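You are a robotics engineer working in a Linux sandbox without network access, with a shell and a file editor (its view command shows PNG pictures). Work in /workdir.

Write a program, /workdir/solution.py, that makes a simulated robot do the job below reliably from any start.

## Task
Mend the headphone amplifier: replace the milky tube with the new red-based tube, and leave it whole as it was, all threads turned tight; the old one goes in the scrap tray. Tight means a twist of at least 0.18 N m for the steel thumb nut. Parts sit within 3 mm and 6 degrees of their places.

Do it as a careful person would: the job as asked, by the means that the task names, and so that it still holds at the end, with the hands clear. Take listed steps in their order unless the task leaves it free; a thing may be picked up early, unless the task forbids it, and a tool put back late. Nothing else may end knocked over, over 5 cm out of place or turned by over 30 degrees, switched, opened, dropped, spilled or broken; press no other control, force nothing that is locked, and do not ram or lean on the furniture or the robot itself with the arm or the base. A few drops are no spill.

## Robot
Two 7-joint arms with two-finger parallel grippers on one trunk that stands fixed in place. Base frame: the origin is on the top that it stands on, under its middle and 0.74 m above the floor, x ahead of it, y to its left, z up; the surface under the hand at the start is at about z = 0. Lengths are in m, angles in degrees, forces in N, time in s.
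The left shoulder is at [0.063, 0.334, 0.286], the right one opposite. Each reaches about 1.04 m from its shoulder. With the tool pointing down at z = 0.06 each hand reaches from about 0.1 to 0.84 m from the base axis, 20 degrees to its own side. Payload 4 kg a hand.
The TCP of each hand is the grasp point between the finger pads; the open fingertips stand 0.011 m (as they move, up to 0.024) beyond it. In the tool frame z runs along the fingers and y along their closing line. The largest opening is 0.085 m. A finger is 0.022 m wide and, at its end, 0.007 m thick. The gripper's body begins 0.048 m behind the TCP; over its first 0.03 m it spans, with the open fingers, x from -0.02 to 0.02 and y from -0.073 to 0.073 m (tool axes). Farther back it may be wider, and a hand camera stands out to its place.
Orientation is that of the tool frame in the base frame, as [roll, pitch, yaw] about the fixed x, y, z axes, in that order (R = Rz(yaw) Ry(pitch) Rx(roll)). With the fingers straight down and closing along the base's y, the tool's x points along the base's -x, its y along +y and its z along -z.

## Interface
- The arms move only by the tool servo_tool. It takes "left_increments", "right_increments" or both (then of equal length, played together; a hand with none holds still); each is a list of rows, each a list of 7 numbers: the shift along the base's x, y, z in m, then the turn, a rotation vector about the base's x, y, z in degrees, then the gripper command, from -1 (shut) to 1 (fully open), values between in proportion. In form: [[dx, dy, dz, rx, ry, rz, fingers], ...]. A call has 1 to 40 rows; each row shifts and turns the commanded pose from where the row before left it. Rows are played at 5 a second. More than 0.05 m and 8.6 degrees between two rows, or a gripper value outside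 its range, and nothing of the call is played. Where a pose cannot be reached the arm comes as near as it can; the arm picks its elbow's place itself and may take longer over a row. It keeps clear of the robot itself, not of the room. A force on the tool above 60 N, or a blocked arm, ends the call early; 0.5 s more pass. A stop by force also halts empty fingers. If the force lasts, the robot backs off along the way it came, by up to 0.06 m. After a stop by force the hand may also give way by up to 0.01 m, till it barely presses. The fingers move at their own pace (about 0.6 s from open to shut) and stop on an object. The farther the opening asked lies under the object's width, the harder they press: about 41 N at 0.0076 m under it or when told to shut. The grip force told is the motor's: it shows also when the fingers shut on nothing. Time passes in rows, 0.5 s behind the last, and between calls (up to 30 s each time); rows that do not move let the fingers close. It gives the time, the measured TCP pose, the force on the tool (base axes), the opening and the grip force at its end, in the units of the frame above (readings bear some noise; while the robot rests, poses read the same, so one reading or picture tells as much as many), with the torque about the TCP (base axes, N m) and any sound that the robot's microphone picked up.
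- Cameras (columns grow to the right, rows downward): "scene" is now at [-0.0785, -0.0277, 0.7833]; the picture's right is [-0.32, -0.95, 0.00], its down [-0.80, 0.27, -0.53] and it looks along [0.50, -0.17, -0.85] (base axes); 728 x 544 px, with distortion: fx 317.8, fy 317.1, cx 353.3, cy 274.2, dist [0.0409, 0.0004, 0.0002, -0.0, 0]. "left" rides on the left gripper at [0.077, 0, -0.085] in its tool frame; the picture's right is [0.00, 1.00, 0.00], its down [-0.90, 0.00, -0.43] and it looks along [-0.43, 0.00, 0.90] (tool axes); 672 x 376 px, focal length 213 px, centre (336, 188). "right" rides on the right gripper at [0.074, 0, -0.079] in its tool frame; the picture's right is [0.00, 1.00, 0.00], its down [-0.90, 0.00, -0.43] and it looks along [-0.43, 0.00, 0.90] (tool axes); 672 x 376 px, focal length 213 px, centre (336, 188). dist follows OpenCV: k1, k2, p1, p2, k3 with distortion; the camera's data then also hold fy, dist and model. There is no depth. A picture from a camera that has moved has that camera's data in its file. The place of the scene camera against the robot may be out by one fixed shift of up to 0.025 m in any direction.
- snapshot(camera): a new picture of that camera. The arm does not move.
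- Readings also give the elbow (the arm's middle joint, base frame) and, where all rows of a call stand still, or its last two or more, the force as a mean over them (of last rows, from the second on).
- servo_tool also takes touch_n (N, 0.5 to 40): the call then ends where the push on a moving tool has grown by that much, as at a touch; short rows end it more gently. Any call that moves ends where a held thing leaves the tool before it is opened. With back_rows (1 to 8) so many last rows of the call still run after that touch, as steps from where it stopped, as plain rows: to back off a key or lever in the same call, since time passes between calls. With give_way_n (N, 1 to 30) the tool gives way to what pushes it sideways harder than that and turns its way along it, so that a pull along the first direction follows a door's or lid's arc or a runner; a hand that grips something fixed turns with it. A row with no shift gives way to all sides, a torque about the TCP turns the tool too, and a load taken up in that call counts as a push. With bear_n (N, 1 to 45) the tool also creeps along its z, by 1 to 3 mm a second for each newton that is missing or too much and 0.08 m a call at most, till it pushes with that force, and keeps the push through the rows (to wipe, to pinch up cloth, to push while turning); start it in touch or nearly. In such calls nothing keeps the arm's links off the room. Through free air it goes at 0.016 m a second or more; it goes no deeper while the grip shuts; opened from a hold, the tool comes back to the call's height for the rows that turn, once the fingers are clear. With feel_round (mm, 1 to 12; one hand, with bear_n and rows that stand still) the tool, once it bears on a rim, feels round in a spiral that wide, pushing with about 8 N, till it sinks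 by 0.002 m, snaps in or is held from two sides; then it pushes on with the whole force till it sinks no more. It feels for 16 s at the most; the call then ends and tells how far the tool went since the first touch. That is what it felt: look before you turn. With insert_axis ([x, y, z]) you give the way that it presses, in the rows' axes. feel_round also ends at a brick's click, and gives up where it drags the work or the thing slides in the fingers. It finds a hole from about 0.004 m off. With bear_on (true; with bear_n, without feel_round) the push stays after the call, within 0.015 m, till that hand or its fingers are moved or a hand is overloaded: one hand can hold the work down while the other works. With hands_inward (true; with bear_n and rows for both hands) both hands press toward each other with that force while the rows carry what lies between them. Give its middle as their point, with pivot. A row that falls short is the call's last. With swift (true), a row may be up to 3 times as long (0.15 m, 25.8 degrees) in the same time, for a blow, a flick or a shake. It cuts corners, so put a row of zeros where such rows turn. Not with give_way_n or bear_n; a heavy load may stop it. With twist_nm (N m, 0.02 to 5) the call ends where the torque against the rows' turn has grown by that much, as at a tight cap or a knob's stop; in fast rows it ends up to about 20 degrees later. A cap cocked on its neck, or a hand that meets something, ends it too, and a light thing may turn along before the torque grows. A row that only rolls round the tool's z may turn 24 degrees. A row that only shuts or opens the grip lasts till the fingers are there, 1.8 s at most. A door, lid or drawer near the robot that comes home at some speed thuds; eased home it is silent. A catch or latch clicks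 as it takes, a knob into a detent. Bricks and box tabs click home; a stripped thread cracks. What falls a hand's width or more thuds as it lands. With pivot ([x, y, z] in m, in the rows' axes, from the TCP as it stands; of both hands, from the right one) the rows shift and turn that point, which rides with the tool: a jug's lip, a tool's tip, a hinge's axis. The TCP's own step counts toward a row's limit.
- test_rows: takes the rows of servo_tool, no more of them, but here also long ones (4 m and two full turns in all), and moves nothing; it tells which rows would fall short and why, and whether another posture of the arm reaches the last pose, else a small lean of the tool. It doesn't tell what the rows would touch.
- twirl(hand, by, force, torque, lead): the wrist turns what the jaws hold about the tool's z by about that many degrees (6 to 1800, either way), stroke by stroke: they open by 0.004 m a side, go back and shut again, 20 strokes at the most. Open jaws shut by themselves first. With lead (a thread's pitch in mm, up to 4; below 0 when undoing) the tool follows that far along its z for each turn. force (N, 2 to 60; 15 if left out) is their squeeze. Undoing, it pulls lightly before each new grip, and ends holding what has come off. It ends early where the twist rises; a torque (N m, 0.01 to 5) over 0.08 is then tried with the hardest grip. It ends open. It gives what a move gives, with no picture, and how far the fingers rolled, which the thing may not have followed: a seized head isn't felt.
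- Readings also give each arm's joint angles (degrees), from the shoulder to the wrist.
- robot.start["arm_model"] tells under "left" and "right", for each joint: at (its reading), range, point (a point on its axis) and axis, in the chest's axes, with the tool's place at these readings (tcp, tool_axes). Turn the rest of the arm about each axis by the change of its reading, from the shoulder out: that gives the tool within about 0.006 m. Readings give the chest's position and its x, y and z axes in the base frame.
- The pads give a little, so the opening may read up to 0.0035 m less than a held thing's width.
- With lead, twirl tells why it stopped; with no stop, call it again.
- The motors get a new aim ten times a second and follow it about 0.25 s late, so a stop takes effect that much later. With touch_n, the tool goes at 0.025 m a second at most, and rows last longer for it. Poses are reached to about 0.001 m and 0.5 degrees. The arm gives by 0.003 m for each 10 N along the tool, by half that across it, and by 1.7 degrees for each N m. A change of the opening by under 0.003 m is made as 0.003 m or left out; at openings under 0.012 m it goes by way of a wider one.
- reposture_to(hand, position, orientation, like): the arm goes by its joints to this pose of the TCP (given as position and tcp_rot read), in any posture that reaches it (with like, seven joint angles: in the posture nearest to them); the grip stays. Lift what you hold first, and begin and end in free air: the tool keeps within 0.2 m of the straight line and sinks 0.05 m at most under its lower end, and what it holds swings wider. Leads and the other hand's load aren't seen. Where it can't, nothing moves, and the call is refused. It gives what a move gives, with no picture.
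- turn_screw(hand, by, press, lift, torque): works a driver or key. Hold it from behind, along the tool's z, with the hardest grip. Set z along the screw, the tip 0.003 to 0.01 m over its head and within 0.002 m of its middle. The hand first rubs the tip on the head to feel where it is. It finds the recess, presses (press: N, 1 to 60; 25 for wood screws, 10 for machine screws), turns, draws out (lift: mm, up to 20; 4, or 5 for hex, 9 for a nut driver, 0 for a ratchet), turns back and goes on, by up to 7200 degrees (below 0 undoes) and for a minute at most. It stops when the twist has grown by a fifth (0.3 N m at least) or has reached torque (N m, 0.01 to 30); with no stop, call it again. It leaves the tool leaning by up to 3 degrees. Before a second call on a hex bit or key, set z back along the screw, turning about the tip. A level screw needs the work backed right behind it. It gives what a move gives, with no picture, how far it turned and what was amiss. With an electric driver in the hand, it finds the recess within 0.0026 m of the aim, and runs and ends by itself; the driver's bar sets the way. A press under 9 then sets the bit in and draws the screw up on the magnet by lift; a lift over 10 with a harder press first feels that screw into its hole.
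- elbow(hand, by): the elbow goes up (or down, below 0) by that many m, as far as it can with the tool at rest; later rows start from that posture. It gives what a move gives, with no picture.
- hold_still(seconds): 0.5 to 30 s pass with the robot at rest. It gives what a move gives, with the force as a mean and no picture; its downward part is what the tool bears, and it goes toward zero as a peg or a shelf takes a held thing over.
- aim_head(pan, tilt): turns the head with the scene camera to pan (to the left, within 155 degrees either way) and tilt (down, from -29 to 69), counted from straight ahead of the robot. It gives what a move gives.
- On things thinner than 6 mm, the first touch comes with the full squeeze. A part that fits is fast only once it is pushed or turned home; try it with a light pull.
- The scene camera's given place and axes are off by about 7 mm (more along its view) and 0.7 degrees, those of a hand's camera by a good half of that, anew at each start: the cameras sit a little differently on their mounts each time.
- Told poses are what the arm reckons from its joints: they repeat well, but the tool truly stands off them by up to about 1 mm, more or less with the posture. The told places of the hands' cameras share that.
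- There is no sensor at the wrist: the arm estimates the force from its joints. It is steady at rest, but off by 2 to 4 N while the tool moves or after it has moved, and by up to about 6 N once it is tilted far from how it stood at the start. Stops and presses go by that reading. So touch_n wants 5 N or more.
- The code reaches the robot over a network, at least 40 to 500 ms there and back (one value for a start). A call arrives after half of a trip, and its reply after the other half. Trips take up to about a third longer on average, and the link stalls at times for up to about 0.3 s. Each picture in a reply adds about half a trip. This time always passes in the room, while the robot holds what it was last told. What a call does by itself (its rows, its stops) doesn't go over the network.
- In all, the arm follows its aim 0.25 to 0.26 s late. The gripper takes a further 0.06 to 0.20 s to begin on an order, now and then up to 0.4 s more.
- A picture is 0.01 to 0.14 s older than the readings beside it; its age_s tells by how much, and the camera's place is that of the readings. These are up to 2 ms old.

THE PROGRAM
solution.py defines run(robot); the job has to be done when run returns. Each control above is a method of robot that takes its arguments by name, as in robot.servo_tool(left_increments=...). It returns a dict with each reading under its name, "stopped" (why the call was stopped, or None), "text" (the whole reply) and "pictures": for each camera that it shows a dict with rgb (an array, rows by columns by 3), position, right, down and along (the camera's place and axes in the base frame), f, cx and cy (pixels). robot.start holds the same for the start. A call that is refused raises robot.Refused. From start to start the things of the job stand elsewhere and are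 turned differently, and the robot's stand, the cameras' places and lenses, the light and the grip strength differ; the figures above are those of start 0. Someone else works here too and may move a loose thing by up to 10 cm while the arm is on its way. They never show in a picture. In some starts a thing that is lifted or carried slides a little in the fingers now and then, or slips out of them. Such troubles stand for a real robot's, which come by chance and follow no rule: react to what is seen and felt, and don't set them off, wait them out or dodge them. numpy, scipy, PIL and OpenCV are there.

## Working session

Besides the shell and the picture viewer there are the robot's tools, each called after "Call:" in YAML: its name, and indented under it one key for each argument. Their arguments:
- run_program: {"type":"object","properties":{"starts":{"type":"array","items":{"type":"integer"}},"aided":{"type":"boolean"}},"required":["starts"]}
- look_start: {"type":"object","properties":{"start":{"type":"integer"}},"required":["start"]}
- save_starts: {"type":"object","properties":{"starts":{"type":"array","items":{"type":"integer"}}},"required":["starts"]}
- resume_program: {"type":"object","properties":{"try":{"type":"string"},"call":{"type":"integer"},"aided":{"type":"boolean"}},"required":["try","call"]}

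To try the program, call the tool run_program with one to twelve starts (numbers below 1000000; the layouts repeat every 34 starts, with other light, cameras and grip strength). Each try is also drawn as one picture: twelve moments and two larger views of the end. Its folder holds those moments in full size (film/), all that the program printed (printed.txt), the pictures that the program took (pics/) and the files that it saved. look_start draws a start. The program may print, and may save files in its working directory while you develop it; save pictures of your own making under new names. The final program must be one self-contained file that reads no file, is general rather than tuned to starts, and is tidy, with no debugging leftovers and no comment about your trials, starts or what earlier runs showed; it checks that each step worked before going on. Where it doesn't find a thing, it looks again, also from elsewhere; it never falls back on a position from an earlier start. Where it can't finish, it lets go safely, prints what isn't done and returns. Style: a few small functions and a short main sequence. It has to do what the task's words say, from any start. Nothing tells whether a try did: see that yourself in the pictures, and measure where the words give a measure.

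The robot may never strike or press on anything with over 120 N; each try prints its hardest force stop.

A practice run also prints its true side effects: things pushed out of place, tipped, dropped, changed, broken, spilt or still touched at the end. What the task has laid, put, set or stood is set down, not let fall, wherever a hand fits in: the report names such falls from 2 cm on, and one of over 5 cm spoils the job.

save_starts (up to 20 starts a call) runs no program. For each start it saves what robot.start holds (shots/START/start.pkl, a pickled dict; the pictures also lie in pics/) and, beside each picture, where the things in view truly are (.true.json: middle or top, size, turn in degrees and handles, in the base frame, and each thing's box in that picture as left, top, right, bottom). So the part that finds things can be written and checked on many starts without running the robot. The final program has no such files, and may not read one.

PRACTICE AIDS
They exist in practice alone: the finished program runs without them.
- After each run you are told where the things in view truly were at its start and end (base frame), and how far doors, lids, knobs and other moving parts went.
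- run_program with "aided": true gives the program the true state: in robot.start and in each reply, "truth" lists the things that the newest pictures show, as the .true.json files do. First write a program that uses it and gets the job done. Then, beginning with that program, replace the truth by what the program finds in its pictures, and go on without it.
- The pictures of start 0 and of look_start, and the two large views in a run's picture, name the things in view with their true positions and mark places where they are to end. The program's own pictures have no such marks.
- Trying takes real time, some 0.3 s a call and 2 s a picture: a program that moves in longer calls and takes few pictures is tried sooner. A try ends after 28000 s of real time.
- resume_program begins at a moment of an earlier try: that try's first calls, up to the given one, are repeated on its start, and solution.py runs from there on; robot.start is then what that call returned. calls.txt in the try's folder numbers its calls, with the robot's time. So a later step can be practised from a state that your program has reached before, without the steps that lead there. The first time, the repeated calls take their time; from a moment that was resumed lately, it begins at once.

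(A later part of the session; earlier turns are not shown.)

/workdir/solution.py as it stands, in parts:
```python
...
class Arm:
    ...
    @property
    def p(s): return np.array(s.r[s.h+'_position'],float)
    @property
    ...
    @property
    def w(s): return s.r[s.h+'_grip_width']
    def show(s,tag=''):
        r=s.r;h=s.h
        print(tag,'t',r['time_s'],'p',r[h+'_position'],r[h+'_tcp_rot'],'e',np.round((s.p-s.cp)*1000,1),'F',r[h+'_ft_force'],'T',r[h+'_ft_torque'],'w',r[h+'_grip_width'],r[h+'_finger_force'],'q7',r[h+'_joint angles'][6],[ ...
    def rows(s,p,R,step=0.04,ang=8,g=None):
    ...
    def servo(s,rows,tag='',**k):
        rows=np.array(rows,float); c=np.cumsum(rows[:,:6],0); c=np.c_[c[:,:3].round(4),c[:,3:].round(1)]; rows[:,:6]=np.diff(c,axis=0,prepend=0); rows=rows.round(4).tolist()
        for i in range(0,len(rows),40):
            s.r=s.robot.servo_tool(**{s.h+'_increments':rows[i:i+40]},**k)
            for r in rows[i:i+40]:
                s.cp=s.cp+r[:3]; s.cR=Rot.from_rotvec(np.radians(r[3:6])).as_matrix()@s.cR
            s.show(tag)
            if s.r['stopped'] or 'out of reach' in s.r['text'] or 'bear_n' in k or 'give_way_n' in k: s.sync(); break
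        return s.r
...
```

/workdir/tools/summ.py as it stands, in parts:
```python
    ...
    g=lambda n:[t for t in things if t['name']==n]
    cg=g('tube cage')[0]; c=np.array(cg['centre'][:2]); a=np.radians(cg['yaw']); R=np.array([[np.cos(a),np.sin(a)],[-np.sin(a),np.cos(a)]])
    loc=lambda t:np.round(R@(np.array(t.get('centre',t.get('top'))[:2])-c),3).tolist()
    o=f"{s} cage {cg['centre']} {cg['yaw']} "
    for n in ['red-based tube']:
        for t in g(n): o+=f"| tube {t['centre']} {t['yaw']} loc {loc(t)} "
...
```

```bash
mkdir -p /workdir/src && cd /workdir && cat > src/a_head.py <<'E'
"""Mend the headphone amplifier: swap its milky tube for the new red-based one.

Poses are 4 x 4 matrices, lengths are metres and angles are degrees. The amplifier's
frame lies on the table under the middle socket, x along the cage, y to the rear.
"""
from dataclasses import dataclass, field
from itertools import product

import cv2
import numpy as np
from scipy.optimize import least_squares
from scipy.spatial.transform import Rotation

inv, norm = np.linalg.inv, np.linalg.norm


class Trouble(Exception):
    """A step did not work."""


# ---------------------------------------------------------------- poses

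def pose(x=0.0, y=0.0, z=0.0, yaw=0.0, pitch=0.0, roll=0.0):
    frame = np.eye(4)
    frame[:3, :3] = Rotation.from_euler("xyz", [roll, pitch, yaw], degrees=True).as_matrix()
    frame[:3, 3] = x, y, z
    return frame


def moved(frame, shift=(0, 0, 0), turn=(0, 0, 0)):
    """The frame shifted along, and turned about, the base's axes."""
    frame = frame.copy()
    frame[:3, :3] = Rotation.from_rotvec(turn, degrees=True).as_matrix() @ frame[:3, :3]
    frame[:3, 3] += shift
    return frame


def raised(frame, by):
    return moved(frame, (0, 0, by))


def step_between(a, b):
    """The shift and the turn that take frame a to frame b."""
    return b[:3, 3] - a[:3, 3], Rotation.from_matrix(b[:3, :3] @ a[:3, :3].T).as_rotvec(degrees=True)


def placed(frame, points):
    return points @ frame[:3, :3].T + frame[:3, 3]


def wrapped(angle):
    return (angle + 180) % 360 - 180


def heading(vector):
    return np.degrees(np.arctan2(vector[1], vector[0]))


def downward(x=0.0, y=0.0, z=0.0, yaw=0.0, pitch=0.0, roll=0.0):
    """A tool pose with the fingers down and the camera on the side of yaw.

    Pitch leans the hand toward its camera, roll along the fingers' closing line.
    """
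    return pose(x, y, z, yaw, pitch, roll) @ np.diag([1.0, -1, -1, 1])
E
cat > src/d_arm.py <<'E'


# ---------------------------------------------------------------- arms

UPPER_ARM, FOREARM, HAND = 0.4208, 0.3144, 0.3095
WIDEST = 0.085


class Arm:
    """One arm, with the pose that it was last told and its camera's correction."""

    def __init__(self, robot, side):
        self.robot, self.side = robot, side
        self.sign = 1 if side == "left" else -1
        self.shoulder = np.array([0.06, 0.33 * self.sign, 0]) + robot.start["chest position"]
        self.reply, self.opening, self.mount = robot.start, WIDEST, np.eye(4)
        self.aim = self.tcp

    def reading(self, name):
        return np.array(self.reply[f"{self.side}_{name}"], float)

    @property
    def tcp(self):
        return pose(*self.reading("position"), *self.reading("tcp_rot")[::-1])

    def look(self):
        return View(self.robot.snapshot(camera=self.side)["pictures"][self.side], self.mount)

    def joints(self, tcp):
        """The joint angles for a pose with the elbow up, None where the arm is too long or short."""
        wrist = tcp[:3, 3] - HAND * tcp[:3, 2] - self.shoulder
        span = norm(wrist)
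        if not 0.25 < span < 0.73:
            return None
        lift = np.arccos(wrist[2] / span) - np.arccos((UPPER_ARM**2 + span**2 - FOREARM**2) / (2 * UPPER_ARM * span))
        bend = np.arccos((span**2 - UPPER_ARM**2 - FOREARM**2) / (2 * UPPER_ARM * FOREARM))
        lift, bend, swing = np.degrees(lift), np.degrees(bend), heading(wrist)
        hand = inv(pose(yaw=swing, pitch=lift + bend)) @ tcp @ np.diag([-1, -1, 1, 1])
        twist, tilt, roll = Rotation.from_matrix(hand[:3, :3]).as_euler("ZYZ", degrees=True)
        return np.array([-self.sign * swing, lift, 0, bend, self.sign * twist, tilt, self.sign * roll])

    def reaches(self, tcp, roll=165):
        joints = self.joints(tcp)
        return joints is not None and abs(joints[4]) < 120 and 15 < joints[5] < 114 and abs(joints[6]) < roll

    def line(self, start, end, step=0.04):
        """Poses along a straight line, rolled the way round that the wrist's range allows."""
        axis = np.cross(start[:3, 2], end[:3, 2])
        lean = axis / max(norm(axis), 1e-9) * np.degrees(np.arctan2(norm(axis), start[:3, 2] @ end[:3, 2]))
        shift = end[:3, 3] - start[:3, 3]
        unrolled = moved(start, shift, lean)
        roll = heading(unrolled[:3, :3].T @ end[:3, 0])
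        first, last = self.joints(start), self.joints(unrolled)
        if first is not None and last is not None:
            wrist = self.sign * (first[6] + wrapped(last[6] - first[6])) + roll
            roll += wrapped(wrist) - wrist
        count = int(np.ceil(max(norm(shift) / step, np.hypot(norm(lean), roll) / 8, 1)))
        return [moved(start, shift * t, lean * t) @ pose(yaw=roll * t) for t in np.arange(1, count + 1) / count]

    def rows(self, poses):
        """The rows that lead through the poses, and the pose in which they end."""
        rows, aim = [], self.aim
        for target in poses:
            shift, turn = step_between(aim, target)
            shift, turn = shift.round(4), turn.round(1)
            rows.append([*map(float, shift), *map(float, turn), 2 * self.opening / WIDEST - 1])
            aim = moved(aim, shift, turn)
        return {f"{self.side}_increments": rows}, aim

    def can_follow(self, corners):
        """Asks the robot whether straight lines through these poses are within reach and clear of itself."""
        poses = []
        for start, end in zip([self.aim, *corners], corners):
            poses += self.line(start, end)[::-1][::5][::-1]
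        return "every row is in reach" in self.robot.test_rows(**self.rows(poses)[0])["text"]

    def follow(self, poses, **options):
        """Goes through the poses. Returns True if the call was ended by a touch."""
        for first in range(0, len(poses), 40):
            rows, self.aim = self.rows(poses[first:first + 40])
            self.reply = self.robot.servo_tool(**rows, **options)
            stopped, short = self.reply["stopped"], "out of reach" in self.reply["text"]
            if stopped or short:
                self.aim = self.tcp
                if short or "as much as was asked" not in stopped:
                    raise Trouble(stopped or f"the {self.side} arm fell short")
                return True
        return False

    def move(self, target, step=0.04, **options):
        return self.follow(self.line(self.aim, target, step), **options)

    def grip(self, opening):
        """Sets the fingers' opening and returns the width at which they stopped."""
        self.opening = opening
        self.follow([self.aim])
        return float(self.reading("grip_width"))

    def reposture(self, target):
        roll, pitch, yaw = Rotation.from_matrix(target[:3, :3]).as_euler("xyz", degrees=True).tolist()
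        self.reply = self.robot.reposture_to(hand=self.side, position=target[:3, 3].tolist(),
                                             orientation=[roll, pitch, yaw], like=self.joints(target).tolist())
        self.aim = self.tcp

    @property
    def rest(self):
        """A pose beside the robot, from which the camera looks back at the arm's foot."""
        return downward(0.12, 0.66 * self.sign, 0.36, 80 * self.sign)
E
cat > src/x_collect.py <<'E'
class View:
    def __init__(s,p,m): pass
def run(robot):
    arms=[Arm(robot,'left'),Arm(robot,'right')]
    for a in arms:
        a.reposture(a.rest); print(a.reply['time_s'],a.reading('joint angles'),a.joints(a.rest).round(1),a.reply['stopped'],[l for l in a.reply['text'].split('\n') if not l.startswith(('time','left_','right_','chest','head','truth'))])
    robot.aim_head(pan=0,tilt=69)
    T=robot.snapshot(camera='scene')['truth']
    for a in arms: T=T+robot.snapshot(camera=a.side)['truth']
    c=[t for t in T if t['name']=='tube cage'][0]; amp=pose(*c['centre'][:2],0,c['yaw'])
    arm=min(arms,key=lambda a:abs(norm((amp[:3,3]-a.shoulder)[:2])-0.44)); print(arm.side)
    def go(a,t):
        if not a.reaches(t): print('no ik');return False
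        top=max(a.aim[2,3],t[2,3],0.22)
        cs=[raised(a.aim,top-a.aim[2,3]),raised(t,top-t[2,3]),t]
        if not a.can_follow(cs): print('no path'); return False
        P=[]
        for s,e in zip([a.aim]+cs,cs): P+=a.line(s,e)
        a.follow(P); print(a.reply['time_s'],a.reading('joint angles'),a.joints(t).round(1),(step_between(a.aim,a.tcp)[0]*1000).round(1)); return True
    az=heading(amp[:3,3]-arm.shoulder)
    for dy,z in ((0,0.3),(-100,0.22),(100,0.22),(0,0.21)):
        if go(arm,downward(*placed(amp,np.array([0,0.02,z])),az+dy)): arm.look()
    t=[t for t in T if t['name']=='red-based tube']
    if not t: print('no tube'); return
    p=np.array(t[0]['centre']); print('tube',p)
    for a in (arm,[b for b in arms if b is not arm][0]):
        n=0
        az=heading(p-a.shoulder)
        for dy,z in ((0,0.21),(-90,0.21),(90,0.21),(0,0.13),(-90,0.13),(90,0.13)):
            if z<0.2 and norm((p-amp[:3,3])[:2])<0.17: continue
            if go(a,downward(p[0],p[1],z,az+dy)): a.look(); n+=1
        if n: break
        go(a,a.rest)
E
cat src/a_head.py src/d_arm.py src/x_collect.py > solution.py
```

```text
(no output)
```

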